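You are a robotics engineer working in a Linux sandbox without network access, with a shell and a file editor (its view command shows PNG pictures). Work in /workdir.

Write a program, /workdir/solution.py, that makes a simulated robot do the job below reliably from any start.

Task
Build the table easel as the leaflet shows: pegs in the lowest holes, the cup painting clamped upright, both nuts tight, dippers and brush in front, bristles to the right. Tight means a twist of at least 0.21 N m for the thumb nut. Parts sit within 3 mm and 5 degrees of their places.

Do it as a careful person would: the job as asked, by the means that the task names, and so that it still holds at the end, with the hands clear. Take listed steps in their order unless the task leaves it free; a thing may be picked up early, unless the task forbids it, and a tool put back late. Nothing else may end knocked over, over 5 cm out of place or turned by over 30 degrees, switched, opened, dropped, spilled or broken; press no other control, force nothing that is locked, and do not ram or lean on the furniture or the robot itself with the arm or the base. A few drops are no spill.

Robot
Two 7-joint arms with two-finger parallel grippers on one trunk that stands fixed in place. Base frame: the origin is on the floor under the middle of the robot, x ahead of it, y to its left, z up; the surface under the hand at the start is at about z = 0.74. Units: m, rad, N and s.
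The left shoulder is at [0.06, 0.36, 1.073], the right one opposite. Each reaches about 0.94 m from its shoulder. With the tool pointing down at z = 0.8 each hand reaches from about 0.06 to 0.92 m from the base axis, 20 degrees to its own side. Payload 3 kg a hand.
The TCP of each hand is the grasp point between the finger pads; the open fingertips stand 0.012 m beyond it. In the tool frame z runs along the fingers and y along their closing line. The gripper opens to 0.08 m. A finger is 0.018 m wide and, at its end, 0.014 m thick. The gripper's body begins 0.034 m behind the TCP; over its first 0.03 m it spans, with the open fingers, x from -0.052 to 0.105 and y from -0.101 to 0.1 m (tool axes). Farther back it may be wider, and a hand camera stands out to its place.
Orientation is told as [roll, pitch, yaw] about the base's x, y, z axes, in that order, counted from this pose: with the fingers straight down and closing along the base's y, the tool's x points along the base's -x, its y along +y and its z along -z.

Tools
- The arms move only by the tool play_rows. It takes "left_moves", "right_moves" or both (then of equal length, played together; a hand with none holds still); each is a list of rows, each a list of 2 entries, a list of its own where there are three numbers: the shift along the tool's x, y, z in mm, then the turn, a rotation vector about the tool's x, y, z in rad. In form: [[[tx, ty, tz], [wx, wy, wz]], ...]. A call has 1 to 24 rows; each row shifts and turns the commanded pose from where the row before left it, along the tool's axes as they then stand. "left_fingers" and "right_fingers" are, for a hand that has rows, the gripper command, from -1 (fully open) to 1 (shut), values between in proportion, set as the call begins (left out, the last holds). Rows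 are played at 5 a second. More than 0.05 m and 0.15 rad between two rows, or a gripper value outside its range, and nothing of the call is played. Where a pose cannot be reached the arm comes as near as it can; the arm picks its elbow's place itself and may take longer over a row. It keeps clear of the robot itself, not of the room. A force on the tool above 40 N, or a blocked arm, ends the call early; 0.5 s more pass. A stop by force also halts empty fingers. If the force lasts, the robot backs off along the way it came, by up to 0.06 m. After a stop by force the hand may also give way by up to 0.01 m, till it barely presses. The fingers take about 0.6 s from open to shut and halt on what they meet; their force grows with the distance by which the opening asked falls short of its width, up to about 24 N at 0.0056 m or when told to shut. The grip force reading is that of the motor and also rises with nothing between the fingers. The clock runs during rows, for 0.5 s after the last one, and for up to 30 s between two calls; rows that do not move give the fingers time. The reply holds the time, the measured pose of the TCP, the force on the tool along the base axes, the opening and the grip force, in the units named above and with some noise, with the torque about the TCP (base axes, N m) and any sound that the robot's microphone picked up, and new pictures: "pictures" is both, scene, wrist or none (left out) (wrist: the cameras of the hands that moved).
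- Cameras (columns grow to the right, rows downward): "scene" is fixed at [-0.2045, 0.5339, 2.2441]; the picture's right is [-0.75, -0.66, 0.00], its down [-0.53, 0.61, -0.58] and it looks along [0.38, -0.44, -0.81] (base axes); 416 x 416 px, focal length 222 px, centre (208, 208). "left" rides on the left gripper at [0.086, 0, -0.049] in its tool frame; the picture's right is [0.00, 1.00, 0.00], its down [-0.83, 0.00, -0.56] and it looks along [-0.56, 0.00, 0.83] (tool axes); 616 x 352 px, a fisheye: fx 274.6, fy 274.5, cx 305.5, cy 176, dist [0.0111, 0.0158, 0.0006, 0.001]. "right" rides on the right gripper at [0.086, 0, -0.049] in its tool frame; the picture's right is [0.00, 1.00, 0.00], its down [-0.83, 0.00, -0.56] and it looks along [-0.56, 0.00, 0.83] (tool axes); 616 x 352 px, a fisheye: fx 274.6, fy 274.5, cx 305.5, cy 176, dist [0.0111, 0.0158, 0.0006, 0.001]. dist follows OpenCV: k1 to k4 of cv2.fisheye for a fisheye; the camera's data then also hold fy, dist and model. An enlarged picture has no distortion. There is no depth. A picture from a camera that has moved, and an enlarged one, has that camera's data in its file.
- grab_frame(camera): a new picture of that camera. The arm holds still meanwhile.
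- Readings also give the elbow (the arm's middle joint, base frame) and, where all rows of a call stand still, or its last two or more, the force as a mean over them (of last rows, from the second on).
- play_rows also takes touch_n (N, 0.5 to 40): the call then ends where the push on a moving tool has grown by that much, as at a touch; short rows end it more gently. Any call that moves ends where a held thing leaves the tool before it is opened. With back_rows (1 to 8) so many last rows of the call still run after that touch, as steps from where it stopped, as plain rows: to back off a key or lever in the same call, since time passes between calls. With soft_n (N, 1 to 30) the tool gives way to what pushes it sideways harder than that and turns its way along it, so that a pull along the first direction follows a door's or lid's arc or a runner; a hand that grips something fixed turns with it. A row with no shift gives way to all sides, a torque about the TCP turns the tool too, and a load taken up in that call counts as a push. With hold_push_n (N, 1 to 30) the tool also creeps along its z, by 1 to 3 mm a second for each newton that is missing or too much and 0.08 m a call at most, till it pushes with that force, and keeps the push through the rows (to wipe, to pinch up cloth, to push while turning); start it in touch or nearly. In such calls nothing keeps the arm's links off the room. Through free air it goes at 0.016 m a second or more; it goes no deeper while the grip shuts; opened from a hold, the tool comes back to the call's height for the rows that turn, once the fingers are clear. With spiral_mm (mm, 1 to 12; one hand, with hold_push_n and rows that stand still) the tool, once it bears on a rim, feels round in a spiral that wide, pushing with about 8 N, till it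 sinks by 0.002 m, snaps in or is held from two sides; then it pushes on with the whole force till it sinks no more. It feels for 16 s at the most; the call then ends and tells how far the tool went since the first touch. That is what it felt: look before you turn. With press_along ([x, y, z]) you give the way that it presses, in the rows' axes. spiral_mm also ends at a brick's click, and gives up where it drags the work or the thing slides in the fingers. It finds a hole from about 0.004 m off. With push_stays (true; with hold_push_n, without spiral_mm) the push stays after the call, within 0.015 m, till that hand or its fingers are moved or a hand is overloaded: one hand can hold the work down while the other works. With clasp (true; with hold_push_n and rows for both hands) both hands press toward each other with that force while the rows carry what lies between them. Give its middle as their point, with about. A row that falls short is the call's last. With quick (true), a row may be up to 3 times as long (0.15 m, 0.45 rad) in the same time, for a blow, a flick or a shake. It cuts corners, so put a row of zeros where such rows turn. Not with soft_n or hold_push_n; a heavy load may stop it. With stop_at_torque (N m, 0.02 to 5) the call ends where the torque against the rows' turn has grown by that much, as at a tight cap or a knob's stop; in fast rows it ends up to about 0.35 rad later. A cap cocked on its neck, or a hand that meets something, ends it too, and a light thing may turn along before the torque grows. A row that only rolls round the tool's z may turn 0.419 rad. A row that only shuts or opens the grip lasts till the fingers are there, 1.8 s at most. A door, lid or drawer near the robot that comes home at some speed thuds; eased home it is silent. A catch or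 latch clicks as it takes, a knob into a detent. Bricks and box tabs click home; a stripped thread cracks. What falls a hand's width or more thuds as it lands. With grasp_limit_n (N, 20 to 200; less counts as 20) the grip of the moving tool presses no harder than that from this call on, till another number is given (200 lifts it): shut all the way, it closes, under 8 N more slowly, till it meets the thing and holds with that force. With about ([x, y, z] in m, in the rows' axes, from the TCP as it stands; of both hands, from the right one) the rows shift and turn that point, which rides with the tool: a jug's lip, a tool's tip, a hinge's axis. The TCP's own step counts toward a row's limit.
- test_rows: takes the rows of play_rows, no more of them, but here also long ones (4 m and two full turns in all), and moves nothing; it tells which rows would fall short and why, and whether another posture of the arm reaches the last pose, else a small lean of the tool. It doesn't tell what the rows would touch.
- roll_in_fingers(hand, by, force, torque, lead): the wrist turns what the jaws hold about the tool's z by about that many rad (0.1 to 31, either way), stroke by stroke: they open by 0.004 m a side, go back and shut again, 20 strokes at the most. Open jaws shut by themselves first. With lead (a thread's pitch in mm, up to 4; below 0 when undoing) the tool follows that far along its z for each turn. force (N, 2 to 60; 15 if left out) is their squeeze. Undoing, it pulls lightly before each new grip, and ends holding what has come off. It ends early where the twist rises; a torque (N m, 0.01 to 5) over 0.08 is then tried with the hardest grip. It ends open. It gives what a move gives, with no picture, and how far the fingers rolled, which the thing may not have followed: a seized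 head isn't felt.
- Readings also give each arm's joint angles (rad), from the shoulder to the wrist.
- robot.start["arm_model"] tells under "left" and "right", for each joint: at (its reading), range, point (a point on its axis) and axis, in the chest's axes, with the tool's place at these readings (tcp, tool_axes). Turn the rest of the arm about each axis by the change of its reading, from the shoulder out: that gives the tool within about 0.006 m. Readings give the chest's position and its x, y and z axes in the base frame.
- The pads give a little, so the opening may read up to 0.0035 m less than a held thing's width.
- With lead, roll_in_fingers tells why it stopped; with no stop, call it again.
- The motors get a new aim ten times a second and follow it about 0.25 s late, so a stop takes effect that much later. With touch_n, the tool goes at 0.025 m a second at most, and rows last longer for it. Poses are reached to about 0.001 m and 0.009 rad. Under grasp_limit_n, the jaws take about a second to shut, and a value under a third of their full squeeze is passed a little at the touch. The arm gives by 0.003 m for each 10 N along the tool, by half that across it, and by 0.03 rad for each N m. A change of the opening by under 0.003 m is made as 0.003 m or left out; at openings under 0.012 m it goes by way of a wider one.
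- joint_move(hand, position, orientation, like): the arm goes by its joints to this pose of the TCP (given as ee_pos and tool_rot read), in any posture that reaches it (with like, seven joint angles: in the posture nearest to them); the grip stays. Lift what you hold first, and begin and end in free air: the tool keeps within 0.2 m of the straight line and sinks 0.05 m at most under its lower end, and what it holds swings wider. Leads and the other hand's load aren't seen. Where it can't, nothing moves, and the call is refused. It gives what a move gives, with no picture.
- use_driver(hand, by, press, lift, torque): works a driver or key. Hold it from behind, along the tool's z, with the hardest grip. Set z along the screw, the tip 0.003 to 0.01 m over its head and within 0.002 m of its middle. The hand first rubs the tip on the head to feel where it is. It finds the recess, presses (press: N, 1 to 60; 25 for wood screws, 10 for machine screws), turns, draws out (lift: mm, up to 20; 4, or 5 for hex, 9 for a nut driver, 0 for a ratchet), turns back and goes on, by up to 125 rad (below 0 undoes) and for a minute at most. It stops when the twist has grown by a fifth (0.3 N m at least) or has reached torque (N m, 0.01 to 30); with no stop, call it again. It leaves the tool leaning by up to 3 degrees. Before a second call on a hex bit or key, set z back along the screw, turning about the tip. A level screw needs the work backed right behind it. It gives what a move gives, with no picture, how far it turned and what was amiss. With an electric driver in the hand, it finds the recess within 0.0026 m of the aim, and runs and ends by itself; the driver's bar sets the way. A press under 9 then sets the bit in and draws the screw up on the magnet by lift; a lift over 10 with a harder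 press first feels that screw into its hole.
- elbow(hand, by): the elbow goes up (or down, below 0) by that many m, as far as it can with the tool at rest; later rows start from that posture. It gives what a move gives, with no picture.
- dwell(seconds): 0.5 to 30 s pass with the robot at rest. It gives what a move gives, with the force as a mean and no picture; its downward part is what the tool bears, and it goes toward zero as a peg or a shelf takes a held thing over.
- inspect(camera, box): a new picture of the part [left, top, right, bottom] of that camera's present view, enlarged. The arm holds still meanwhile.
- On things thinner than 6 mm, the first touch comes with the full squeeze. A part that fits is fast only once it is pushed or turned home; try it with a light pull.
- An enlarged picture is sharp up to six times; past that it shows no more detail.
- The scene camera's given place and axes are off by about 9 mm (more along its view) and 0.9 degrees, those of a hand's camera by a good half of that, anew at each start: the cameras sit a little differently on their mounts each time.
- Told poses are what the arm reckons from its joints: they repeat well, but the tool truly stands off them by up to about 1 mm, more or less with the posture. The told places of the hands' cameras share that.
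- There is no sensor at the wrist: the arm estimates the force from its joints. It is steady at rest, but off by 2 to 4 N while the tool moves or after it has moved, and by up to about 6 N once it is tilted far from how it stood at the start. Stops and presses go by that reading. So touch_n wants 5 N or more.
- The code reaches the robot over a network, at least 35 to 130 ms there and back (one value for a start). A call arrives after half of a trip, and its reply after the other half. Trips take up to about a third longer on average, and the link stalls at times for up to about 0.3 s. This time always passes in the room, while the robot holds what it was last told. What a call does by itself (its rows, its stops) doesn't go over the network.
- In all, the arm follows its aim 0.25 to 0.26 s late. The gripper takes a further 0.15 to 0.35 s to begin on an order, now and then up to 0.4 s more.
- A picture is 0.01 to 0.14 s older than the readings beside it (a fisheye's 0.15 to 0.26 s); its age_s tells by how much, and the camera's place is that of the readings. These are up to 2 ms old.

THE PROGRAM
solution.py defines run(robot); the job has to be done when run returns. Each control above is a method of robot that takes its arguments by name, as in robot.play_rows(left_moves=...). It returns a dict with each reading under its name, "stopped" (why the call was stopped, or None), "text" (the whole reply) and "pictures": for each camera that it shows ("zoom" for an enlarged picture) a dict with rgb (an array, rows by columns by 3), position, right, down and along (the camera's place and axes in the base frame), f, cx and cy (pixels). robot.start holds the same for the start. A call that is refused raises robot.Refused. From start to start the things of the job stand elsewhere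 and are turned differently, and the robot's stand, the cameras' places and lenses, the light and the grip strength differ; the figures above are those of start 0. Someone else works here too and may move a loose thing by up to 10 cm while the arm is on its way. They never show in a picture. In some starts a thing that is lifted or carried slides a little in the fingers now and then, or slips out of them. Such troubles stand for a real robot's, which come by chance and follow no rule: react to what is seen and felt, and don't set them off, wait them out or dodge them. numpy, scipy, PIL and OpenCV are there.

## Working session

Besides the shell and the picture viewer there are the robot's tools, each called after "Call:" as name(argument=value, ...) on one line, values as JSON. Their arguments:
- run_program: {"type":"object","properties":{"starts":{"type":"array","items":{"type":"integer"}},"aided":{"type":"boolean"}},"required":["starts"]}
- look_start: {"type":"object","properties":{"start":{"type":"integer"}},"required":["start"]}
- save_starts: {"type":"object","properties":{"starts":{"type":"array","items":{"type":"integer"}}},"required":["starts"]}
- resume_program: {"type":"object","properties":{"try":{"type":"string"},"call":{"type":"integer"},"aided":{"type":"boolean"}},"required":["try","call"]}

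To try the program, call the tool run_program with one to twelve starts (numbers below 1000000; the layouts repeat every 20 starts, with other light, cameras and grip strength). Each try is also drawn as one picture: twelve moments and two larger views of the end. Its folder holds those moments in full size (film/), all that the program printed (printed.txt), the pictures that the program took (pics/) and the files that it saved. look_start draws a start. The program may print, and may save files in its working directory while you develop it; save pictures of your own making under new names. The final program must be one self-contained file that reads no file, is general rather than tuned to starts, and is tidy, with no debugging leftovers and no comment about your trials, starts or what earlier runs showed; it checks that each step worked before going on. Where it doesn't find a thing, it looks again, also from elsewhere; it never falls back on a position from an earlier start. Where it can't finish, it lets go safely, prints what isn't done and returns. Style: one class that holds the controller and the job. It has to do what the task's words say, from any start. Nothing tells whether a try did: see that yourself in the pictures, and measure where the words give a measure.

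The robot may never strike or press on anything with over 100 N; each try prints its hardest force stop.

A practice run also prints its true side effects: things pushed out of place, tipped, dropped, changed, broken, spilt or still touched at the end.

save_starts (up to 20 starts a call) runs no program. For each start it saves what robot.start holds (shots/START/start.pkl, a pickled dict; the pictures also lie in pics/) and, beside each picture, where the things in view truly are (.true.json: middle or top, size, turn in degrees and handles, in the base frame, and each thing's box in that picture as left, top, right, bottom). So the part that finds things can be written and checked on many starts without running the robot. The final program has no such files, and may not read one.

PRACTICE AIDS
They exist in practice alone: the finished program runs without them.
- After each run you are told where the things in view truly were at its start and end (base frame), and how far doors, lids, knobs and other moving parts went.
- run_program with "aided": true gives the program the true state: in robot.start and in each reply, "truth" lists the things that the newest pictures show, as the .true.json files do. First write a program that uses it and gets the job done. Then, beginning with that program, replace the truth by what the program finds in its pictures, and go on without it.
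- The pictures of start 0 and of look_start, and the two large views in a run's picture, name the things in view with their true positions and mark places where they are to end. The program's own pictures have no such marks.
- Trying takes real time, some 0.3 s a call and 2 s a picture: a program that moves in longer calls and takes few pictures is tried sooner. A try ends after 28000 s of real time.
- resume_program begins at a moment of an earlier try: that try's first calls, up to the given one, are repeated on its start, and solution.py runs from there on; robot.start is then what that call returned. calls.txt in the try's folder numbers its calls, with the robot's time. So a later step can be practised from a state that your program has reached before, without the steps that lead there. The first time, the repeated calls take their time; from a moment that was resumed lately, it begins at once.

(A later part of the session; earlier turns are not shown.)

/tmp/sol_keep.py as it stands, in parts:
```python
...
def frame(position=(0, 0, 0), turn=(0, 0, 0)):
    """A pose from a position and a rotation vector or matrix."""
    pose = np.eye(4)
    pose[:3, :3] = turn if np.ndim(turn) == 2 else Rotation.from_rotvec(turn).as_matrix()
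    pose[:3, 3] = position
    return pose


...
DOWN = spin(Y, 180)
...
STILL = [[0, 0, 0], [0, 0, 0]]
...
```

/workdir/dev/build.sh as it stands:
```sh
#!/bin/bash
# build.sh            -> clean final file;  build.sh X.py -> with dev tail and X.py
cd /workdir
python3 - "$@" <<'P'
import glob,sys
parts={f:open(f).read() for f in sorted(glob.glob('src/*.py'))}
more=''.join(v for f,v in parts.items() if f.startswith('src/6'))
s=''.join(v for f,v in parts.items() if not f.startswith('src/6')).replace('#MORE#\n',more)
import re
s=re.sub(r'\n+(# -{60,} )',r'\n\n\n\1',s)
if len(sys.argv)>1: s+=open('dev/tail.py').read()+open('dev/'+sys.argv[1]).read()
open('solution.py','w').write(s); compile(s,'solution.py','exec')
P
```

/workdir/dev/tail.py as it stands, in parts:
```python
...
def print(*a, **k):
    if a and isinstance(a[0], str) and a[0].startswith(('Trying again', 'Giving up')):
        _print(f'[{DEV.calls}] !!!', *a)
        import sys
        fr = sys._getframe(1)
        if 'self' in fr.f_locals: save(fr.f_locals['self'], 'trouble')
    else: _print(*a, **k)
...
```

Call:
run_program(starts=[5,13])

```text
start 5: the program ran to its end; ended at 301 s after 159 calls; force stops 0; side effects: none; picture: runs/037_start5/film.png
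truly, at the start (base frame, m): easel foot middle [0.683, 0.085, 0.771], turned 94.0 degrees; easel upright middle [0.849, 0.479, 0.877], turned -88.0 degrees; ledge peg middle [0.798, -0.084, 0.768], turned -88.0 degrees; thick washer middle [0.802, -0.214, 0.763], turned -88.0 degrees; small steel dipper middle [0.719, -0.199, 0.767], turned 2.0 degrees; easel upright middle [0.853, 0.379, 0.877], turned -88.0 degrees; ledge peg middle [0.8, -0.144, 0.768], turned -88.0 degrees; thick washer middle [0.805, -0.273, 0.763], turned -88.0 degrees; small steel dipper middle [0.72, -0.277, 0.767], turned -88.0 degrees; dark easel ledge middle [0.621, 0.45, 0.763], turned 98.0 degrees; small cup painting middle [0.886, -0.18, 0.817], turned -88.0 degrees; easel clamp bar middle [0.713, 0.408, 0.761], turned -88.0 degrees; easel head rail middle [0.793, 0.498, 0.758], turned -77.0 degrees; black study brush middle [0.636, -0.18, 0.768], turned -88.0 degrees; thumb nut middle [0.712, -0.087, 0.76], turned -88.0 degrees; thumb nut middle [0.715, -0.147, 0.76], turned -88.0 degrees
truly, at the end (base frame, m): easel foot middle [0.662, 0.102, 0.771], turned -56.0 degrees; easel upright middle [0.636, 0.204, 0.877], turned 124.0 degrees; ledge peg middle [0.727, 0.025, 0.795], turned -52.0 degrees; thick washer middle [0.802, -0.213, 0.763], turned -88.0 degrees; small steel dipper middle [0.719, -0.199, 0.767], turned 2.0 degrees; easel upright middle [0.747, 0.038, 0.877], turned -56.0 degrees; ledge peg middle [0.8, -0.144, 0.768], turned -88.0 degrees; thick washer middle [0.805, -0.273, 0.763], turned -88.0 degrees; small steel dipper middle [0.72, -0.277, 0.767], turned -88.0 degrees; dark easel ledge middle [0.621, 0.45, 0.763], turned 98.0 degrees; small cup painting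 middle [0.886, -0.18, 0.817], turned -88.0 degrees; easel clamp bar middle [0.713, 0.408, 0.761], turned -88.0 degrees; easel head rail middle [0.793, 0.498, 0.758], turned -77.0 degrees; black study brush middle [0.636, -0.18, 0.768], turned -88.0 degrees; thumb nut middle [0.712, -0.087, 0.76], turned -88.0 degrees; thumb nut middle [0.715, -0.147, 0.76], turned -88.0 degrees
e 284.9 real 354
[147]    went [(606, 28, 925), (653, 30, 1034)] left tcp [ 654.   30. 1034.] tw 72 lean 0.08 elbow [ 267.  254. 1302.] side 2 q [0.46 0.54 0.03 1.38 0.06 1.38 0.47] t 287.3 dq 0.02
[148]    detect [0.41 0.36 0.35 0.3  0.2  0.19]
[148]    detect [0.39 0.39 0.38 0.36 0.34 0.34]
[148] !!! Trying again: the right peg was not found.
[148] === STATE trouble robot time 287.3 real 357
[149]    went [(654, 30, 1034), (653, 30, 1034)] left tcp [ 654.   30. 1034.] tw 73 lean 0.08 elbow [ 267.  254. 1302.] side 2 q [0.46 0.54 0.03 1.38 0.06 1.37 0.48] t 289.0 dq 0.02
[150]    detect [0.41 0.38 0.37 0.34 0.32 0.21]
[150]    detect [0.41 0.39 0.37 0.35 0.34 0.32]
[150] !!! Trying again: the right peg was not found.
[150] === STATE trouble robot time 289.0 real 360
[151]    went [(654, 30, 1034), (653, 30, 1034)] left tcp [ 654.   30. 1034.] tw 73 lean 0.08 elbow [ 267.  254. 1302.] side 2 q [0.46 0.54 0.03 1.38 0.06 1.37 0.48] t 290.8 dq 0.02
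[152]    detect [0.42 0.41 0.37 0.35 0.33 0.27]
[152]    detect [0.41 0.37 0.37 0.35 0.33 0.3 ]
[152] !!! Trying again: the right peg was not found.
[152] === STATE trouble robot time 290.8 real 362
[153]    went [(654, 30, 1034), (653, 30, 1034)] left tcp [ 654.   30. 1034.] tw 73 lean 0.08 elbow [ 267.  254. 1302.] side 2 q [0.46 0.54 0.03 1.38 0.06 1.37 0.48] t 292.6 dq 0.02
[154]    detect [0.45 0.45 0.39 0.36 0.22 0.2 ]
[154]    detect [0.43 0.43 0.42 0.35 0.35 0.33]
[154] !!! Trying again: the right peg was not found.
[154] === STATE trouble robot time 292.6 real 365
[155]    went [(654, 30, 1034), (653, 30, 1034)] left tcp [ 654.   30. 1034.] tw 73 lean 0.08 elbow [ 267.  254. 1302.] side 2 q [0.46 0.54 0.03 1.38 0.06 1.37 0.48] t 294.5 dq 0.02
[156]    detect [0.43 0.41 0.4  0.35 0.34 0.32]
[156]    detect [0.4  0.38 0.36 0.34 0.32 0.31]
[156] !!! Giving up: the right peg was not found. Not done: right peg, left peg, ledge, painting, clamp, rail, right washer, left washer, right nut, left nut, right dipper, left dipper, brush.
[156] === STATE trouble robot time 294.5 real 368
[157]    went [(654, 30, 1034), (410, 403, 1123)] left tcp [ 410.  403. 1123.] tw 38 lean 0.00 elbow [ -64.  346. 1375.] side 1 q [-0.12 -0.65 -0.    2.54 -0.    1.25 -0.12] t 298.1 dq 0.0
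[158]    went [(410, -403, 1123), (410, -403, 1123)] right tcp [ 410. -403. 1123.] tw -38 lean 0.00 elbow [ -65. -345. 1375.] side 0 q [-0.12 -0.65  0.    2.54 -0.    1.25 -0.12] t 298.9 dq 0.0
[159]    fingers right 80.0 79.9 0.0 F [ 0.  -1.6 -2. ]

start 13: the program ran to its end; ended at 217 s after 129 calls; force stops 0; side effects: easel mast1 is still touched; picture: runs/037_start13/film.png
truly, at the start (base frame, m): easel foot middle [0.793, 0.029, 0.771], turned 178.0 degrees; easel upright middle [0.875, 0.382, 0.877], turned -91.0 degrees; ledge peg middle [0.795, -0.177, 0.768], turned -91.0 degrees; thick washer middle [0.793, -0.307, 0.763], turned -91.0 degrees; small steel dipper middle [0.721, -0.312, 0.767], turned 96.0 degrees; easel upright middle [0.874, 0.282, 0.877], turned -91.0 degrees; ledge peg middle [0.794, -0.237, 0.768], turned -91.0 degrees; thick washer middle [0.792, -0.367, 0.763], turned -91.0 degrees; small steel dipper middle [0.707, -0.366, 0.767], turned -91.0 degrees; dark easel ledge middle [0.648, 0.319, 0.763], turned -91.0 degrees; small cup painting middle [0.878, -0.278, 0.817], turned -91.0 degrees; easel clamp bar middle [0.72, 0.344, 0.761], turned 86.0 degrees; easel head rail middle [0.807, 0.318, 0.758], turned -91.0 degrees; black study brush middle [0.628, -0.266, 0.768], turned -91.0 degrees; thumb nut middle [0.719, -0.162, 0.76], turned -60.0 degrees; thumb nut middle [0.709, -0.236, 0.76], turned -91.0 degrees
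truly, at the end (base frame, m): easel foot middle [0.286, 0.503, 0.953], turned -89.0 degrees; easel upright middle [0.875, 0.382, 0.877], turned -91.0 degrees; ledge peg middle [0.795, -0.177, 0.768], turned -91.0 degrees; thick washer middle [0.793, -0.307, 0.763], turned -91.0 degrees; small steel dipper middle [0.721, -0.312, 0.767], turned 96.0 degrees; easel upright middle [0.375, 0.403, 1.052], turned -90.0 degrees; ledge peg middle [0.794, -0.237, 0.768], turned -91.0 degrees; thick washer middle [0.792, -0.367, 0.763], turned -91.0 degrees; small steel dipper middle [0.707, -0.366, 0.767], turned -91.0 degrees; dark easel ledge middle [0.647, 0.324, 0.763], turned -91.0 degrees; small cup painting middle [0.878, -0.278, 0.817], turned -91.0 degrees; easel clamp bar middle [0.72, 0.344, 0.761], turned 86.0 degrees; easel head rail middle [0.807, 0.318, 0.758], turned -91.0 degrees; black study brush middle [0.628, -0.266, 0.768], turned -91.0 degrees; thumb nut middle [0.719, -0.162, 0.76], turned -60.0 degrees; thumb nut middle [0.709, -0.236, 0.76], turned -91.0 degrees
core 0.42 n 361 change [ 3.87 -2.17  2.47  0.03 -1.37  0.65]
[121]    obs right upright [727.3  -54.82 792.3 ] [ 0.13 -0.16 15.21]
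[121]    obs foot [668.01  32.93 751.82] [ 0.13  0.11 14.9 ]
[121]    gap [2.19 2.05 1.45] off [-0.35  0.04 36.77]
[122]    went [(726, -304, 980), (671, -260, 888)] right tcp [ 671. -260.  888.] tw 29 lean 0.64 elbow [ 270. -369. 1323.] side 2 q [-0.11  0.45  0.16  2.03  1.03  0.73 -2.09] t 205.9 dq 0.03
[123]    fit v37 UPRIGHT score 0.65 n 113 change [-1.01 -1.64 -0.11 -0.18 -0.08 -0.  ]
[123]    fit v37 FOOT score 0.30 n 345 change [ 2.83 -1.16  2.16  0.42 -0.84  0.85]
[123]    obs right upright [726.76 -54.86 792.14] [ 0.1  -0.07 15.22]
[123]    obs foot [668.01  32.93 751.82] [ 0.13  0.11 14.9 ]
[123]    gap [1.98 2.01 1.13] off [-0.88  0.14 36.61]
[124]    went [(671, -260, 888), (726, -303, 980)] right tcp [ 726. -304.  980.] tw 48 lean 0.43 elbow [ 276. -372. 1318.] side -1 q [-0.09  0.47  0.08  1.69  0.48  1.05 -1.84] t 207.8 dq 0.01
[125]    fit v38 UPRIGHT score 0.74 n 128 change [ 0.64 -2.51  1.09  0.25 -0.2  -0.44]
[125]    fit v38 FOOT score 0.41 n 345 change [ 5.05  0.19  0.94  0.1  -1.41  0.71]
[125]    obs right upright [727.17 -55.   792.11] [ 0.14 -0.15 15.15]
[125]    obs foot [668.01  32.93 751.82] [ 0.13  0.11 14.9 ]
[125]    gap [1.89 1.97 1.03] off [-0.52 -0.11 36.58]
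[126]    went [(726, -304, 980), (671, -260, 888)] right tcp [ 671. -260.  888.] tw 29 lean 0.64 elbow [ 270. -369. 1323.] side 2 q [-0.1   0.45  0.16  2.03  1.03  0.73 -2.09] t 209.7 dq 0.03
[127]    fit v39 UPRIGHT score 0.68 n 114 change [-0.34 -2.38  0.04 -0.3  -0.13  0.04]
[127]    fit v39 FOOT score 0.28 n 346 change [ 3.89  1.67  2.29  0.07 -0.43 -0.26]
[127]    obs right upright [727.23 -54.88 792.17] [ 0.12 -0.18 15.1 ]
[127]    obs foot [668.01  32.93 751.82] [ 0.13  0.11 14.9 ]
[127] !!! Giving up: the foot is not where it should be. Not done: right upright, left upright, right peg, left peg, ledge, painting, clamp, rail, right washer, left washer, right nut, left nut, right dipper, left dipper, brush.
[127] === STATE trouble robot time 209.7 real 280
[128]    went [(726, -53, 986), (410, 403, 1123)] left tcp [ 410.  403. 1123.] tw 37 lean 0.01 elbow [ -67.  345. 1374.] side 1 q [-0.12 -0.66 -0.    2.55  0.01  1.24 -0.13] t 213.2 dq 0.01
[129]    went [(671, -260, 888), (410, -403, 1123)] right tcp [ 410. -403. 1123.] tw -38 lean 0.00 elbow [ -64. -343. 1375.] side 2 q [-0.13 -0.65  0.01  2.54  0.    1.25 -0.12] t 216.6 dq 0.01
```

```bash
cd /workdir; grep -n -E "TAKE|PUT|!!!|STOP|slide|site|off seat|calib|fingers" runs/037_start13/printed.txt | cut -c1-220 | head -60
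```

```text
18:[13] calib right [1.26 3.97 4.54] [ 1.65  1.45 -4.88] tilt [-0.1  -1.56  3.39] foot [794.16  27.81 751.37] [  0.03  -0.01 -91.69] res [2.93 1.71 5.75 1.91 1.26 1.64]
32:[26] calib left [ 3.69  5.82 -7.85] [-3.95 -5.16 -0.02] tilt [-0.2  -0.23  3.95] foot [793.46  29.28 752.18] [  0.01   0.01 -91.58] res [2.11 1.08 1.04 1.87 1.93 0.75]
59:[31] site [-215.  310.    0.] [ 0.  0. 15.] [666.24  32.81 752.  ] [ 0.    0.   14.49]
61:[31] TAKE foot left 5.5 [794.28  59.27 773.18] [  0.01 -19.99 -91.58] opening 61
65:[34]    play left {'left_fingers': -0.5249999999999999} to [793.66  69.56 801.31] err [-0.36  0.34 -0.01] [ 0.8  -1.13  4.96] F [ 1.3  0.2 -0.2] w 60.8
67:[36]    fingers left 0 46.4 32.2 F [ 2.4 -0.1 -1.3]
69:[37] PUT foot
73:[42]    slide left {} by [ 0.11 -0.13 -4.36] left [-0.09 -0.33 -0.16] F [ 1.  -1.4 -4.4] w 46.4
74:[43]    slide left {'touch_n': 6} by [-0.09 -0.33 -8.16] left [ 0.21  0.17 -0.36] F [ 1.3 -0.9 -3.4] w 46.4
76:[44]    STOP stopped in row 6 (left hand): the force on the tool changed by as much as was asked; the commanded pose now lies on the row's line, as far along as the tool got
77:[44]    slide left {'touch_n': 7.0} by [ 0.18  0.15 -4.2 ] left [ 0.48  0.15 -4.2 ] F [-2.7 -0.2 -0.2] w 46.4
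78:[45]    fingers left 61 61.199999999999996 0.1 F [ 1.5  0.2 -0.6]
79:[46]    slide left {} by [ 0.47  0.17 28.9 ] left [0.67 0.27 0.6 ] F [ 0.4 -0.3 -1.9] w 61.2
81:[49]    fingers left 80.0 80.0 0.1 F [0.1 1.4 1. ]
85:[50] TAKE right upright left 8.4 [873.46 280.98 956.  ] [  0.   -50.    -0.51] opening 40
89:[53]    play left {'left_fingers': 0.0} to [850.02 281.65 975.54] err [-0.42  0.75 -0.14] [ 3.01 -1.84 -3.83] F [ 0.4 -0.5  0.3] w 40.0
91:[55]    fingers left 0 24.0 32.9 F [ 2.3 -0.1  0.3]
93:[56] PUT right upright
111:[68]    slide left {} by [-0.47 -0.02 -3.67] left [-0.77 -0.02  0.33] F [ 1.2 -0.8  0.4] w 24.0
112:[69]    slide left {'touch_n': 6} by [-0.79 -0.01 -8.67] left [ 0.41  0.59 -0.87] F [ 3.2 -1.2  0.1] w 24.0
113:[70]    slide left {'touch_n': 20} by [  0.28   0.89 -29.87] left [  0.28   0.49 -11.67] F [ 0.9 -1.1 17.1] w 24.0
114:[71]    slide left {} by [ 0.67  0.88 32.33] left [-0.03 -0.52 12.83] F [ 2.8 -3.9 -3.3] w 24.0
115:[71] !!! Trying again: the right upright stopped 4 mm short.
117:[71] PUT right upright
144:[83] !!! Trying again: the foot is not where it should be.
146:[83] PUT right upright
173:[94] !!! Trying again: the foot is not where it should be.
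175:[94] PUT right upright
202:[105] !!! Trying again: the foot is not where it should be.
204:[105] PUT right upright
231:[116] !!! Trying again: the foot is not where it should be.
233:[116] PUT right upright
260:[127] !!! Giving up: the foot is not where it should be. Not done: right upright, left upright, right peg, left peg, ledge, painting, clamp, rail, right washer, left washer, right nut, left nut, right dipper, left di
```

```bash
cd /workdir; awk '/TAKE right peg/{f=1} f' runs/037_start5/printed.txt | grep -v '>> play' | cut -c1-200 | head -90
```

```text
[108] TAKE right peg right 14.5 [778.17 -84.86 772.5 ] [  0.   -25.     2.29] opening 26
[111]    went [(526, 136, 870), (690, -111, 870)] right tcp [754. -86. 822.] tw -64 lean 0.15 elbow [ 319. -239. 1231.] side 5 q [ 0.47  0.81 -0.12  1.68 -0.27  0.26  0.61] t 233.0 dq 0.05
[112]    fit v25 PEG score 0.95 n 103 change [-2.4   0.09 -0.92  0.    0.19  0.09]
[112]    obs right peg [796.66 -84.05 767.65] [-0.   -3.05  2.36]
[113]    play right {'right_fingers': 0.35} to [763.47 -85.41 799.31] err [-0.17  0.21  0.19] [ 7.01 -1.12 -1.68] F [ 0.4 -1.2 -0.3] w 26.2
[114]    play right {'touch_n': 7} to [776.17 -84.89 772.13] err [-0.17 -0.71 -0.13] [ 7.01 -1.12 -1.68] F [-1.5  0.3 -0.6] w 26.2
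[115]    fingers right 0 12.7 32.0 F [-2.1  0.6 -0.2]
[116]    play right {} to [753.22 -85.81 770.92] err [-0.42 -0.19 -0.12] [ 7.01 -1.12 -1.68] F [0.4 0.1 0.6] w 12.7
[116] PUT right peg
[119]    went [(688, -112, 820), (682, -5, 820)] right tcp [682.  -5. 801.] tw -43 lean 0.13 elbow [ 320. -250. 1237.] side -22 q [ 0.34  0.79  0.19  1.83  0.11  0.08 -0.22] t 244.8 dq 0.02
[120]    play right {} to [694.31   2.74 802.59] err [0.59 0.26 0.51] [-5.55  2.17  2.93] F [-0.9  0.1 -1.1] w 12.7
[121]    fit v26 PEG score 0.90 n 45 change [-0.26 -0.11 -0.79 -0.02  2.5   0.12]
[121]    fit v26 UPRIGHT score 0.00 n 0 change [0. 0. 0. 0. 0. 0.]
[121]    obs right peg [712.27  14.65 798.61] [ 5.73 -2.69 32.46]
[121]    obs right upright [744.03  35.12 756.37] [ 0.4  -0.54 32.3 ]
[121]    gap [2.22 1.91 1.25] off [-29.39  -0.04  -2.41]
[123]    went [(637, 294, 1070), (731, 104, 1022)] left tcp [ 732.  104. 1023.] tw -23 lean 0.07 elbow [ 292.  271. 1285.] side 4 q [ 0.35  0.61  0.04  1.31 -0.1   1.26 -1.16] t 249.9 dq 0.06
[124]    fit v27 PEG score 0.75 n 141 change [-0.24  0.41 -1.58 -0.05 -0.49  0.33]
[124]    fit v27 UPRIGHT score 0.81 n 217 change [-0.31  1.83  2.31 -0.44  0.54 -0.01]
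[124]    obs right peg [712.56  14.57 798.34] [ 5.72 -2.72 32.52]
[124]    obs right upright [743.63  34.99 756.46] [ 0.23 -0.24 32.3 ]
[124]    gap [0.29 0.68 1.04] off [-29.    -0.48  -2.96]
[126]    went [(732, 104, 1023), (557, 202, 1070)] left tcp [557. 202. 994.] tw 15 lean 0.24 elbow [ 112.  344. 1395.] side -5 q [ 0.34 -0.09 -0.03  2.51  0.58  0.37 -0.98] t 254.6 dq 0.0
[127]    fit v28 PEG score 0.89 n 94 change [ 0.06 -0.77 -0.81  0.   -0.46 -0.08]
[127]    fit v28 UPRIGHT score 0.85 n 188 change [-0.7   1.9   0.05 -0.49  0.14  0.01]
[127]    obs right peg [712.54  15.04 798.69] [ 5.7  -3.12 32.54]
[127]    obs right upright [743.57  34.8  756.3 ] [ 0.1  -0.13 32.3 ]
[127]    gap [0.27 0.39 0.49] off [-28.7   -0.05  -2.52]
[128]    play right {} to [695.38   3.44 803.09] err [0.52 0.06 0.21] [-1.67 -0.57 -3.67] F [-1.4  0.3 -1.5] w 12.7
[129]    slide right {} by [2.94 1.94 0.05] left [-0.16  0.14  0.15] F [-2.1  0.4 -1.4] w 12.7
[130]    slide right {'touch_n': 6} by [8.28 5.47 0.94] left [-0.02  0.07  0.14] F [-1.7 -0.1 -2.1] w 12.7
[131]    fingers right 26 25.7 0.0 F [-1.5  0.6 -1.1]
[132]    slide right {} by [-26.16 -16.44  -2.09] left [-0.66  0.06  0.11] F [-2.1 -0.2 -1. ] w 25.7
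[133]    went [(681, -6, 802), (673, -10, 842)] right tcp [674. -10. 843.] tw -42 lean 0.04 elbow [ 296. -239. 1264.] side -9 q [ 0.45  0.69  0.09  1.97  0.1  -0.13 -0.18] t 263.1 dq 0.12
[134]    fingers right 80.0 79.9 0.1 F [-0.8  0.1 -1.3]
[135]    fingers right 0 0.0 24.6 F [-0.7  0.  -1.4]
[136]    play right {} to [694.78   3.86 805.47] err [-0.58 -0.46 -0.37] [-3.91 -1.02  0.16] F [-1.4 -2.1  1.4] w 0.0
[137]    slide right {'touch_n': 12} by [17.49 11.15  0.42] left [ 1.39  0.95 -1.38] F [-3.6 -1.8  3. ] w 0.0
[138]    play right {} to [672.93 -10.03 842.28] err [-1.33 -0.87  0.12] [-1.76 -0.03  1.8 ] F [-0.8  1.  -0.2] w 0.0
[138]    gap [2.31 2.29 2.31] off [-0.  0.  0.]
[139]    went [(672, -11, 842), (410, -403, 1123)] right tcp [ 409. -403. 1123.] tw -38 lean 0.00 elbow [ -66. -345. 1374.] side -0 q [-0.12 -0.65  0.    2.55 -0.    1.25 -0.12] t 276.9 dq 0.0
[141]    went [(557, 202, 994), (523, 156, 1070)] left tcp [670.  90. 952.] tw 23 lean 0.08 elbow [ 245.  283. 1330.] side -1 q [ 0.39  0.41  0.02  1.88  0.11  0.69 -0.46] t 280.7 dq 0.01
[142]    fit v29 PEG score 0.33 n 91 change [ 4.8   1.31  1.17 -0.   -2.9   0.47]
[142]    fit v29 UPRIGHT score 0.81 n 156 change [ 4.78  2.28 -0.77 -0.13  0.1   1.19]
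[142]    obs right peg [736.77  30.41 801.28] [ 0.1  -0.13 32.3 ]
[142]    obs right upright [744.62  36.37 755.9 ] [ 0.01  0.29 32.39]
[142]    gap [2.32 2.29 2.31] off [-2.05 -0.82  0.34]
[143]    went [(670, 90, 952), (646, 51, 953)] left tcp [646.  50. 953.] tw 58 lean 0.04 elbow [ 232.  264. 1334.] side -2 q [ 0.52  0.39 -0.03  1.9  -0.05  0.66  0.27] t 282.8 dq 0.02
[144]    fit v30 PEG score 0.43 n 109 change [-1.53  5.3   1.25 -0.    1.45 -0.89]
[144]    fit v30 UPRIGHT score 0.74 n 150 change [ 1.88  0.28  0.55  0.07 -0.24  1.  ]
[144]    obs right peg [736.77  30.41 801.28] [ 0.1  -0.13 32.3 ]
[144]    obs right upright [745.02  36.71 756.19] [ 0.1   0.27 32.45]
[144]    gap [2.31 2.29 2.31] off [-2.55 -0.8   0.05]
[145]    went [(646, 50, 953), (607, 28, 924)] left tcp [606.  28. 925.] tw 78 lean 0.25 elbow [ 212.  252. 1341.] side 2 q [ 0.68  0.35 -0.14  2.12 -0.57  0.34  1.06] t 284.9 dq 0.02
[146]    fit v31 PEG score 0.44 n 104 change [ 2.05  2.63 -4.7   0.   -0.91 -0.88]
[146]    fit v31 UPRIGHT score 0.77 n 128 change [ 0.92 -0.02  0.83 -0.11 -0.26  1.  ]
[146]    obs right peg [736.77  30.41 801.28] [ 0.1  -0.13 32.3 ]
[146]    obs right upright [745.18  36.75 756.51] [ 0.14  0.29 32.51]
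[146] !!! Trying again: the right peg is not where it was put.
[146] === STATE trouble robot time 284.9 real 354
[147]    went [(606, 28, 925), (653, 30, 1034)] left tcp [ 654.   30. 1034.] tw 72 lean 0.08 elbow [ 267.  254. 1302.] side 2 q [0.46 0.54 0.03 1.38 0.06 1.38 0.47] t 287.3 dq 0.02
[148]    detect [0.41 0.36 0.35 0.3  0.2  0.19]
[148]    detect [0.39 0.39 0.38 0.36 0.34 0.34]
[148] !!! Trying again: the right peg was not found.
[148] === STATE trouble robot time 287.3 real 357
[149]    went [(654, 30, 1034), (653, 30, 1034)] left tcp [ 654.   30. 1034.] tw 73 lean 0.08 elbow [ 267.  254. 1302.] side 2 q [0.46 0.54 0.03 1.38 0.06 1.37 0.48] t 289.0 dq 0.02
[150]    detect [0.41 0.38 0.37 0.34 0.32 0.21]
[150]    detect [0.41 0.39 0.37 0.35 0.34 0.32]
[150] !!! Trying again: the right peg was not found.
[150] === STATE trouble robot time 289.0 real 360
[151]    went [(654, 30, 1034), (653, 30, 1034)] left tcp [ 654.   30. 1034.] tw 73 lean 0.08 elbow [ 267.  254. 1302.] side 2 q [0.46 0.54 0.03 1.38 0.06 1.37 0.48] t 290.8 dq 0.02
[152]    detect [0.42 0.41 0.37 0.35 0.33 0.27]
[152]    detect [0.41 0.37 0.37 0.35 0.33 0.3 ]
[152] !!! Trying again: the right peg was not found.
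[152] === STATE trouble robot time 290.8 real 362
[153]    went [(654, 30, 1034), (653, 30, 1034)] left tcp [ 654.   30. 1034.] tw 73 lean 0.08 elbow [ 267.  254. 1302.] side 2 q [0.46 0.54 0.03 1.38 0.06 1.37 0.48] t 292.6 dq 0.02
[154]    detect [0.45 0.45 0.39 0.36 0.22 0.2 ]
[154]    detect [0.43 0.43 0.42 0.35 0.35 0.33]
[154] !!! Trying again: the right peg was not found.
[154] === STATE trouble robot time 292.6 real 365
[155]    went [(654, 30, 1034), (653, 30, 1034)] left tcp [ 654.   30. 1034.] tw 73 lean 0.08 elbow [ 267.  254. 1302.] side 2 q [0.46 0.54 0.03 1.38 0.06 1.37 0.48] t 294.5 dq 0.02
[156]    detect [0.43 0.41 0.4  0.35 0.34 0.32]
[156]    detect [0.4  0.38 0.36 0.34 0.32 0.31]
[156] !!! Giving up: the right peg was not found. Not done: right peg, left peg, ledge, painting, clamp, rail, right washer, left washer, right nut, left nut, right dipper, left dipper, brush.
[156] === STATE trouble robot time 294.5 real 368
[157]    went [(654, 30, 1034), (410, 403, 1123)] left tcp [ 410.  403. 1123.] tw 38 lean 0.00 elbow [ -64.  346. 1375.] side 1 q [-0.12 -0.65 -0.    2.54 -0.    1.25 -0.12] t 298.1 dq 0.0
[158]    went [(410, -403, 1123), (410, -403, 1123)] right tcp [ 410. -403. 1123.] tw -38 lean 0.00 elbow [ -65. -345. 1375.] side 0 q [-0.12 -0.65  0.    2.54 -0.    1.25 -0.12] t 298.9 dq 0.0
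[159]    fingers right 80.0 79.9 0.0 F [ 0.  -1.6 -2. ]
```

```bash
cd /workdir; mv runs/037_start5 runs/037a_start5; python3 dev/v.py 037a '[28,29,30,31]' 2 700 crop; cp /tmp/a.png /tmp/b.png; mv runs/037a_start5 runs/037_start5; sed -n 93,116p runs/037_start13/printed.txt | cut -c1-200; awk '/PUT right upright/{f=1} /TAKE right peg/{f=0} f' runs/037_start5/printed.txt | grep -E "slide|STOP|off seat|gap" | cut -c1-200
```

```text
[56] PUT right upright
[57]    went [(621, -306, 1015), (410, -403, 1123)] right tcp [ 410. -403. 1123.] tw -38 lean 0.00 elbow [ -65. -345. 1374.] side -1 q [-0.12 -0.65 -0.    2.55  0.    1.24 -0.12] t 122.0 dq 0.0
[60]    went [(873, 282, 1020), (668, -17, 1020)] left tcp [ 728.  -54. 1007.] tw 89 lean 0.64 elbow [ 254.  202. 1283.] side 10 q [ 0.72  0.62 -0.11  1.52 -1.06  0.69  1.66] t 128.0 dq 0.09
[61]    play left {} to [727.7  -54.18 992.69] err [ 0.1   0.48 -0.39] [ 1.89  0.3  -0.01] F [ 0.6 -1.2  1.2] w 24.0
[61]    gap [7.25 2.79 2.09] off [ 0.16  0.2  35.6 ]
[62]    went [(410, -403, 1123), (727, -302, 979)] right tcp [ 726. -302.  979.] tw 48 lean 0.44 elbow [ 276. -376. 1318.] side -6 q [-0.12  0.47  0.13  1.69  0.46  1.04 -1.83] t 132.5 dq 0.06
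[63]    fit v18 UPRIGHT score 0.79 n 127 change [ 1.31 -2.85  1.12  0.38 -0.05  0.23]
[63]    fit v18 FOOT score 0.94 n 320 change [ 1.92 -3.42 -1.93 -0.24 -0.05 -0.32]
[63]    obs right upright [727.68 -53.48 793.38] [ 0.09  0.21 15.08]
[63]    obs foot [668.13  32.55 751.93] [ 0.13  0.12 14.84]
[63]    gap [0.36 1.71 0.84] off [ 0.45  1.69 37.74]
[65]    went [(726, -302, 979), (552, -252, 888)] right tcp [ 620. -237.  888.] tw 7 lean 0.56 elbow [ 230. -337. 1351.] side 21 q [ 0.1   0.3   0.07  2.26  1.41  0.51 -2.14] t 136.5 dq 0.03
[66]    fit v19 UPRIGHT score 0.69 n 107 change [-1.76 -3.88  1.51 -0.23  0.25  0.15]
[66]    fit v19 FOOT score 0.91 n 208 change [-0.02 -1.15 -0.41 -0.17 -0.07  0.01]
[66]    obs right upright [727.62 -55.2  794.5 ] [-0.17  0.29 15.21]
[66]    obs foot [668.01  32.93 751.82] [ 0.13  0.11 14.9 ]
[66]    gap [0.33 0.71 0.35] off [-0.14 -0.4  38.98]
[67]    play left {} to [727.48 -54.73 987.53] err [-0.38  0.23 -0.33] [-1.2  -3.82 -3.65] F [ 2.  -0.5 -0.3] w 24.0
[68]    slide left {} by [-0.47 -0.02 -3.67] left [-0.77 -0.02  0.33] F [ 1.2 -0.8  0.4] w 24.0
[69]    slide left {'touch_n': 6} by [-0.79 -0.01 -8.67] left [ 0.41  0.59 -0.87] F [ 3.2 -1.2  0.1] w 24.0
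[70]    slide left {'touch_n': 20} by [  0.28   0.89 -29.87] left [  0.28   0.49 -11.67] F [ 0.9 -1.1 17.1] w 24.0
[71]    slide left {} by [ 0.67  0.88 32.33] left [-0.03 -0.52 12.83] F [ 2.8 -3.9 -3.3] w 24.0
[71] !!! Trying again: the right upright stopped 4 mm short.
[71] === STATE trouble robot time 147.7 real 179
[62]    gap [6.39 4.41 2.09] off [ 0.81  0.34 36.94]
[64]    gap [0.34 1.76 0.84] off [ 0.08  0.6  37.39]
[67]    gap [0.29 0.66 0.33] off [ 0.06  0.78 36.98]
[69]    slide left {} by [ 0.36 -0.69 -4.78] left [-0.54 -0.19 -0.08] F [2.1 0.5 1.4] w 24.0
[70]    slide left {'touch_n': 6} by [-0.53 -0.19 -9.08] left [-0.03  0.31 -0.48] F [3.3 0.7 0.6] w 24.0
[71]    slide left {'touch_n': 20} by [ -0.2    0.2  -29.48] left [ 0.3   0.5  -8.48] F [ 1.2  1.7 16. ] w 24.0
[72]    slide left {} by [-0.    0.    4.26] left [-0.2   0.3   4.26] F [0.8 0.5 8.1] w 24.0
[73]    slide left {} by [-0.    0.    1.89] left [-0.1   0.    1.89] F [1.1 0.1 4.9] w 24.0
[75]    slide left {} by [-0.51  0.48 50.52] left [ 0.39 -0.42  2.92] F [3.4 1.1 0.3] w 40.0
[75]    gap [3.91 3.33 2.42] off [ 0.  0. -0.]
[79]   off seat [ 0.25 -0.19  1.16  0.38 -0.39 -0.05]
[89]    gap [6.44 4.31 2.09] off [ 1.04  0.36 36.01]
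[92]    gap [0.47 1.31 1.18] off [ 1.95 -0.33 36.16]
[95]    gap [0.3  0.3  0.29] off [ 1.53 -0.42 36.12]
[97]    slide left {} by [ 0.09  0.06 -4.03] left [-0.31 -0.04 -0.13] F [ 0.7 -2.9 -0.1] w 24.0
[98]    slide left {'touch_n': 6} by [-0.31 -0.03 -9.13] left [-0.31  0.27 -0.13] F [ 0.  -2.1 -0.4] w 24.0
[99]    slide left {'touch_n': 20} by [ -0.29   0.33 -29.13] left [-0.89 -0.07 -8.33] F [-3.7 -5.6 16.3] w 24.0
[100]    slide left {} by [-0.   -0.01  5.61] left [ 0.4  -0.01  5.61] F [-1.6 -5.8  6. ] w 24.0
[101]    slide left {} by [-0.   -0.    2.52] left [ 0.4  -0.2   2.42] F [-1.  -5.9  2. ] w 24.0
[102]    slide left {} by [-0.   -0.    1.32] left [-0.2   0.2   0.52] F [-1.2 -5.4 -1.7] w 24.0
[104]    slide left {} by [-0.83 -0.51 49.77] left [-0.33  0.39 -0.33] F [-1.3 -2.1  0. ] w 40.0
[104]    gap [3.92 3.32 2.42] off [0. 0. 0.]
[108]   off seat [-0.38  0.53  0.24 -0.34  0.15  0.13]
```

View /tmp/b.png

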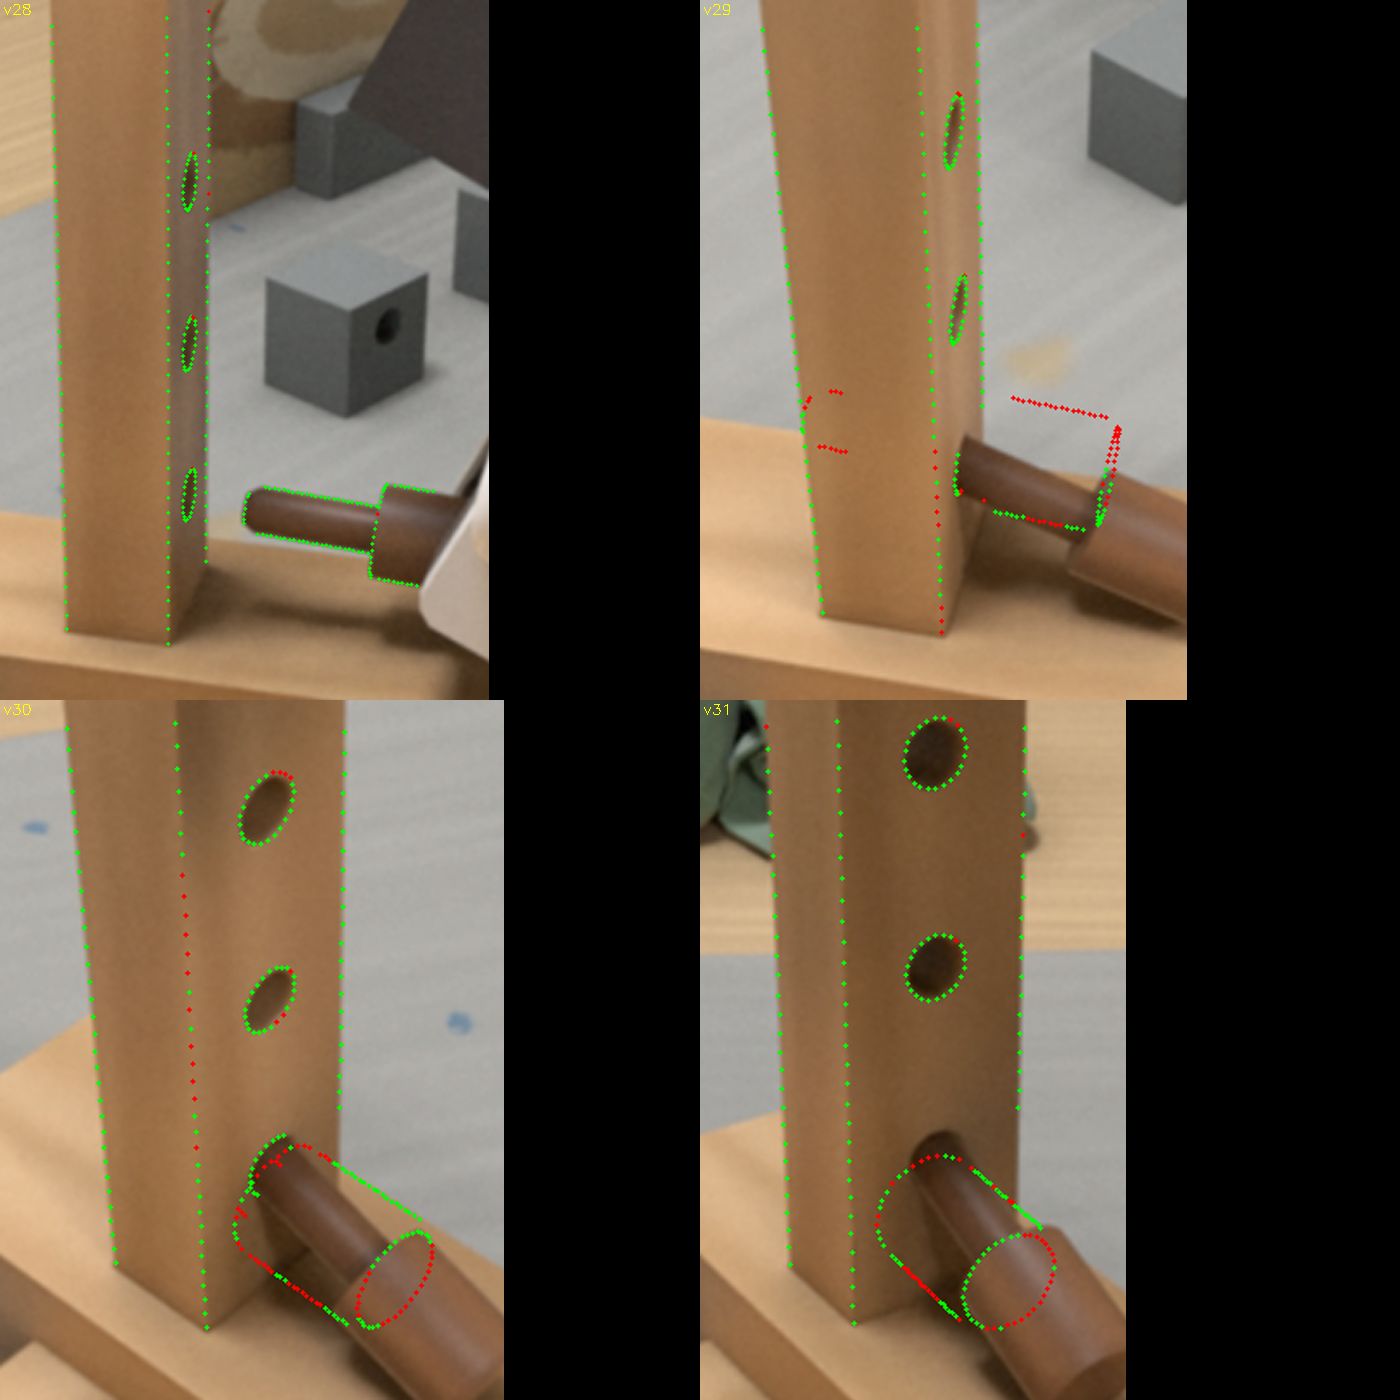

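```bash
cd /workdir; sed -n 66,74p runs/037_start13/calls.txt | cut -c1-150; cat > dev/x.py <<'E'
def run(robot):
    r = robot.start
    def P(r): print(r['left_ee_pos'], r['left_contact_force'], r['left_ft_torque'], r['left_width'], r.get('stopped'), [l for l in r.get('text','').split('\n') if 'sound' in l or 'click' in l])
    P(r)
    R = (frame(turn=Rotation.from_euler('xyz', r['left_tool_rot']).as_matrix()) @ DOWN)[:3, :3]
    for k in range(6):
        r = robot.play_rows(left_moves=[[(R.T @ [0, 0, -1.0]).tolist(), [0, 0, 0]]] * 2 + [STILL] * 2); P(r)
        if r['stopped']: break
    r = robot.play_rows(left_moves=[[(R.T @ [0, 0, 4.0]).tolist(), [0, 0, 0]]] * 4 + [STILL] * 2); P(r)
    r = robot.play_rows(left_moves=[STILL], left_fingers=-1); P(r)
E
dev/build.sh x.py
```

```text
66 136.6 s inspect
67 137.9 s play_rows
68 139.2 s play_rows
69 141.5 s play_rows
70 145.3 s play_rows
71 147.7 s play_rows
72 148.6 s joint_move
73 150.2 s play_rows
74 151.8 s play_rows
```

Call:
resume_program(try="037_start13", call=70)

```text
start 13: the program ran to its end; ended at 157 s after 8 calls; force stops 0; side effects: none; picture: runs/038_start13/film.png
truly, at the start (base frame, m): easel foot middle [0.793, 0.029, 0.771], turned 178.0 degrees; easel upright middle [0.875, 0.382, 0.877], turned -91.0 degrees; ledge peg middle [0.795, -0.177, 0.768], turned -91.0 degrees; thick washer middle [0.793, -0.307, 0.763], turned -91.0 degrees; small steel dipper middle [0.721, -0.312, 0.767], turned 96.0 degrees; easel upright middle [0.874, 0.282, 0.877], turned -91.0 degrees; ledge peg middle [0.794, -0.237, 0.768], turned -91.0 degrees; thick washer middle [0.792, -0.367, 0.763], turned -91.0 degrees; small steel dipper middle [0.707, -0.366, 0.767], turned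 -91.0 degrees; dark easel ledge middle [0.648, 0.319, 0.763], turned -91.0 degrees; small cup painting middle [0.878, -0.278, 0.817], turned -91.0 degrees; easel clamp bar middle [0.72, 0.344, 0.761], turned 86.0 degrees; easel head rail middle [0.807, 0.318, 0.758], turned -91.0 degrees; black study brush middle [0.628, -0.266, 0.768], turned -91.0 degrees; thumb nut middle [0.719, -0.162, 0.76], turned -60.0 degrees; thumb nut middle [0.709, -0.236, 0.76], turned -91.0 degrees
truly, at the end (base frame, m): easel foot middle [0.668, 0.033, 0.771], turned -75.0 degrees; easel upright middle [0.875, 0.382, 0.877], turned -91.0 degrees; ledge peg middle [0.795, -0.177, 0.768], turned -91.0 degrees; thick washer middle [0.793, -0.307, 0.763], turned -91.0 degrees; small steel dipper middle [0.721, -0.312, 0.767], turned 96.0 degrees; easel upright middle [0.728, -0.055, 0.878], turned -75.0 degrees; ledge peg middle [0.794, -0.237, 0.768], turned -91.0 degrees; thick washer middle [0.792, -0.367, 0.763], turned -91.0 degrees; small steel dipper middle [0.707, -0.366, 0.767], turned -91.0 degrees; dark easel ledge middle [0.648, 0.319, 0.763], turned -91.0 degrees; small cup painting middle [0.878, -0.278, 0.817], turned -91.0 degrees; easel clamp bar middle [0.72, 0.344, 0.761], turned 86.0 degrees; easel head rail middle [0.807, 0.318, 0.758], turned -91.0 degrees; black study brush middle [0.628, -0.266, 0.768], turned -91.0 degrees; thumb nut middle [0.719, -0.162, 0.76], turned -60.0 degrees; thumb nut middle [0.709, -0.236, 0.76], turned -91.0 degrees
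[0.7263, -0.0547, 0.9571] [0.9, -1.1, 17.1] [0.39, 0.17, 0.15] 0.024 None []
[0.7263, -0.0547, 0.9571] [0.3, -0.2, 21.4] [0.41, 0.3, 0.08] 0.024 None []
[0.7262, -0.0548, 0.9571] [0.4, -0.3, 24.4] [0.45, 0.31, 0.09] 0.024 None []
[0.7262, -0.0548, 0.957] [0.1, 0.2, 27.7] [0.47, 0.36, 0.08] 0.024 None []
[0.7262, -0.0549, 0.957] [-0.2, 0.8, 30.9] [0.5, 0.38, 0.07] 0.024 None []
[0.7262, -0.0549, 0.957] [-0.6, 1.4, 34.1] [0.53, 0.44, 0.06] 0.024 None []
[0.7266, -0.0549, 0.951] [-0.1, 0.7, 27.2] [0.38, 0.27, 0.19] 0.024 None []
[0.7261, -0.0547, 0.951] [4.0, -1.6, 3.2] [0.2, -0.02, 0.21] 0.024 None []
[0.7261, -0.0543, 0.9508] [1.9, -1.1, -0.1] [0.36, 0.25, 0.28] 0.08 None []
```

```bash
cd /workdir; python3 dev/v.py 037_start13 '[18,19]' 2 800 crop
```

```text
(no output)
```

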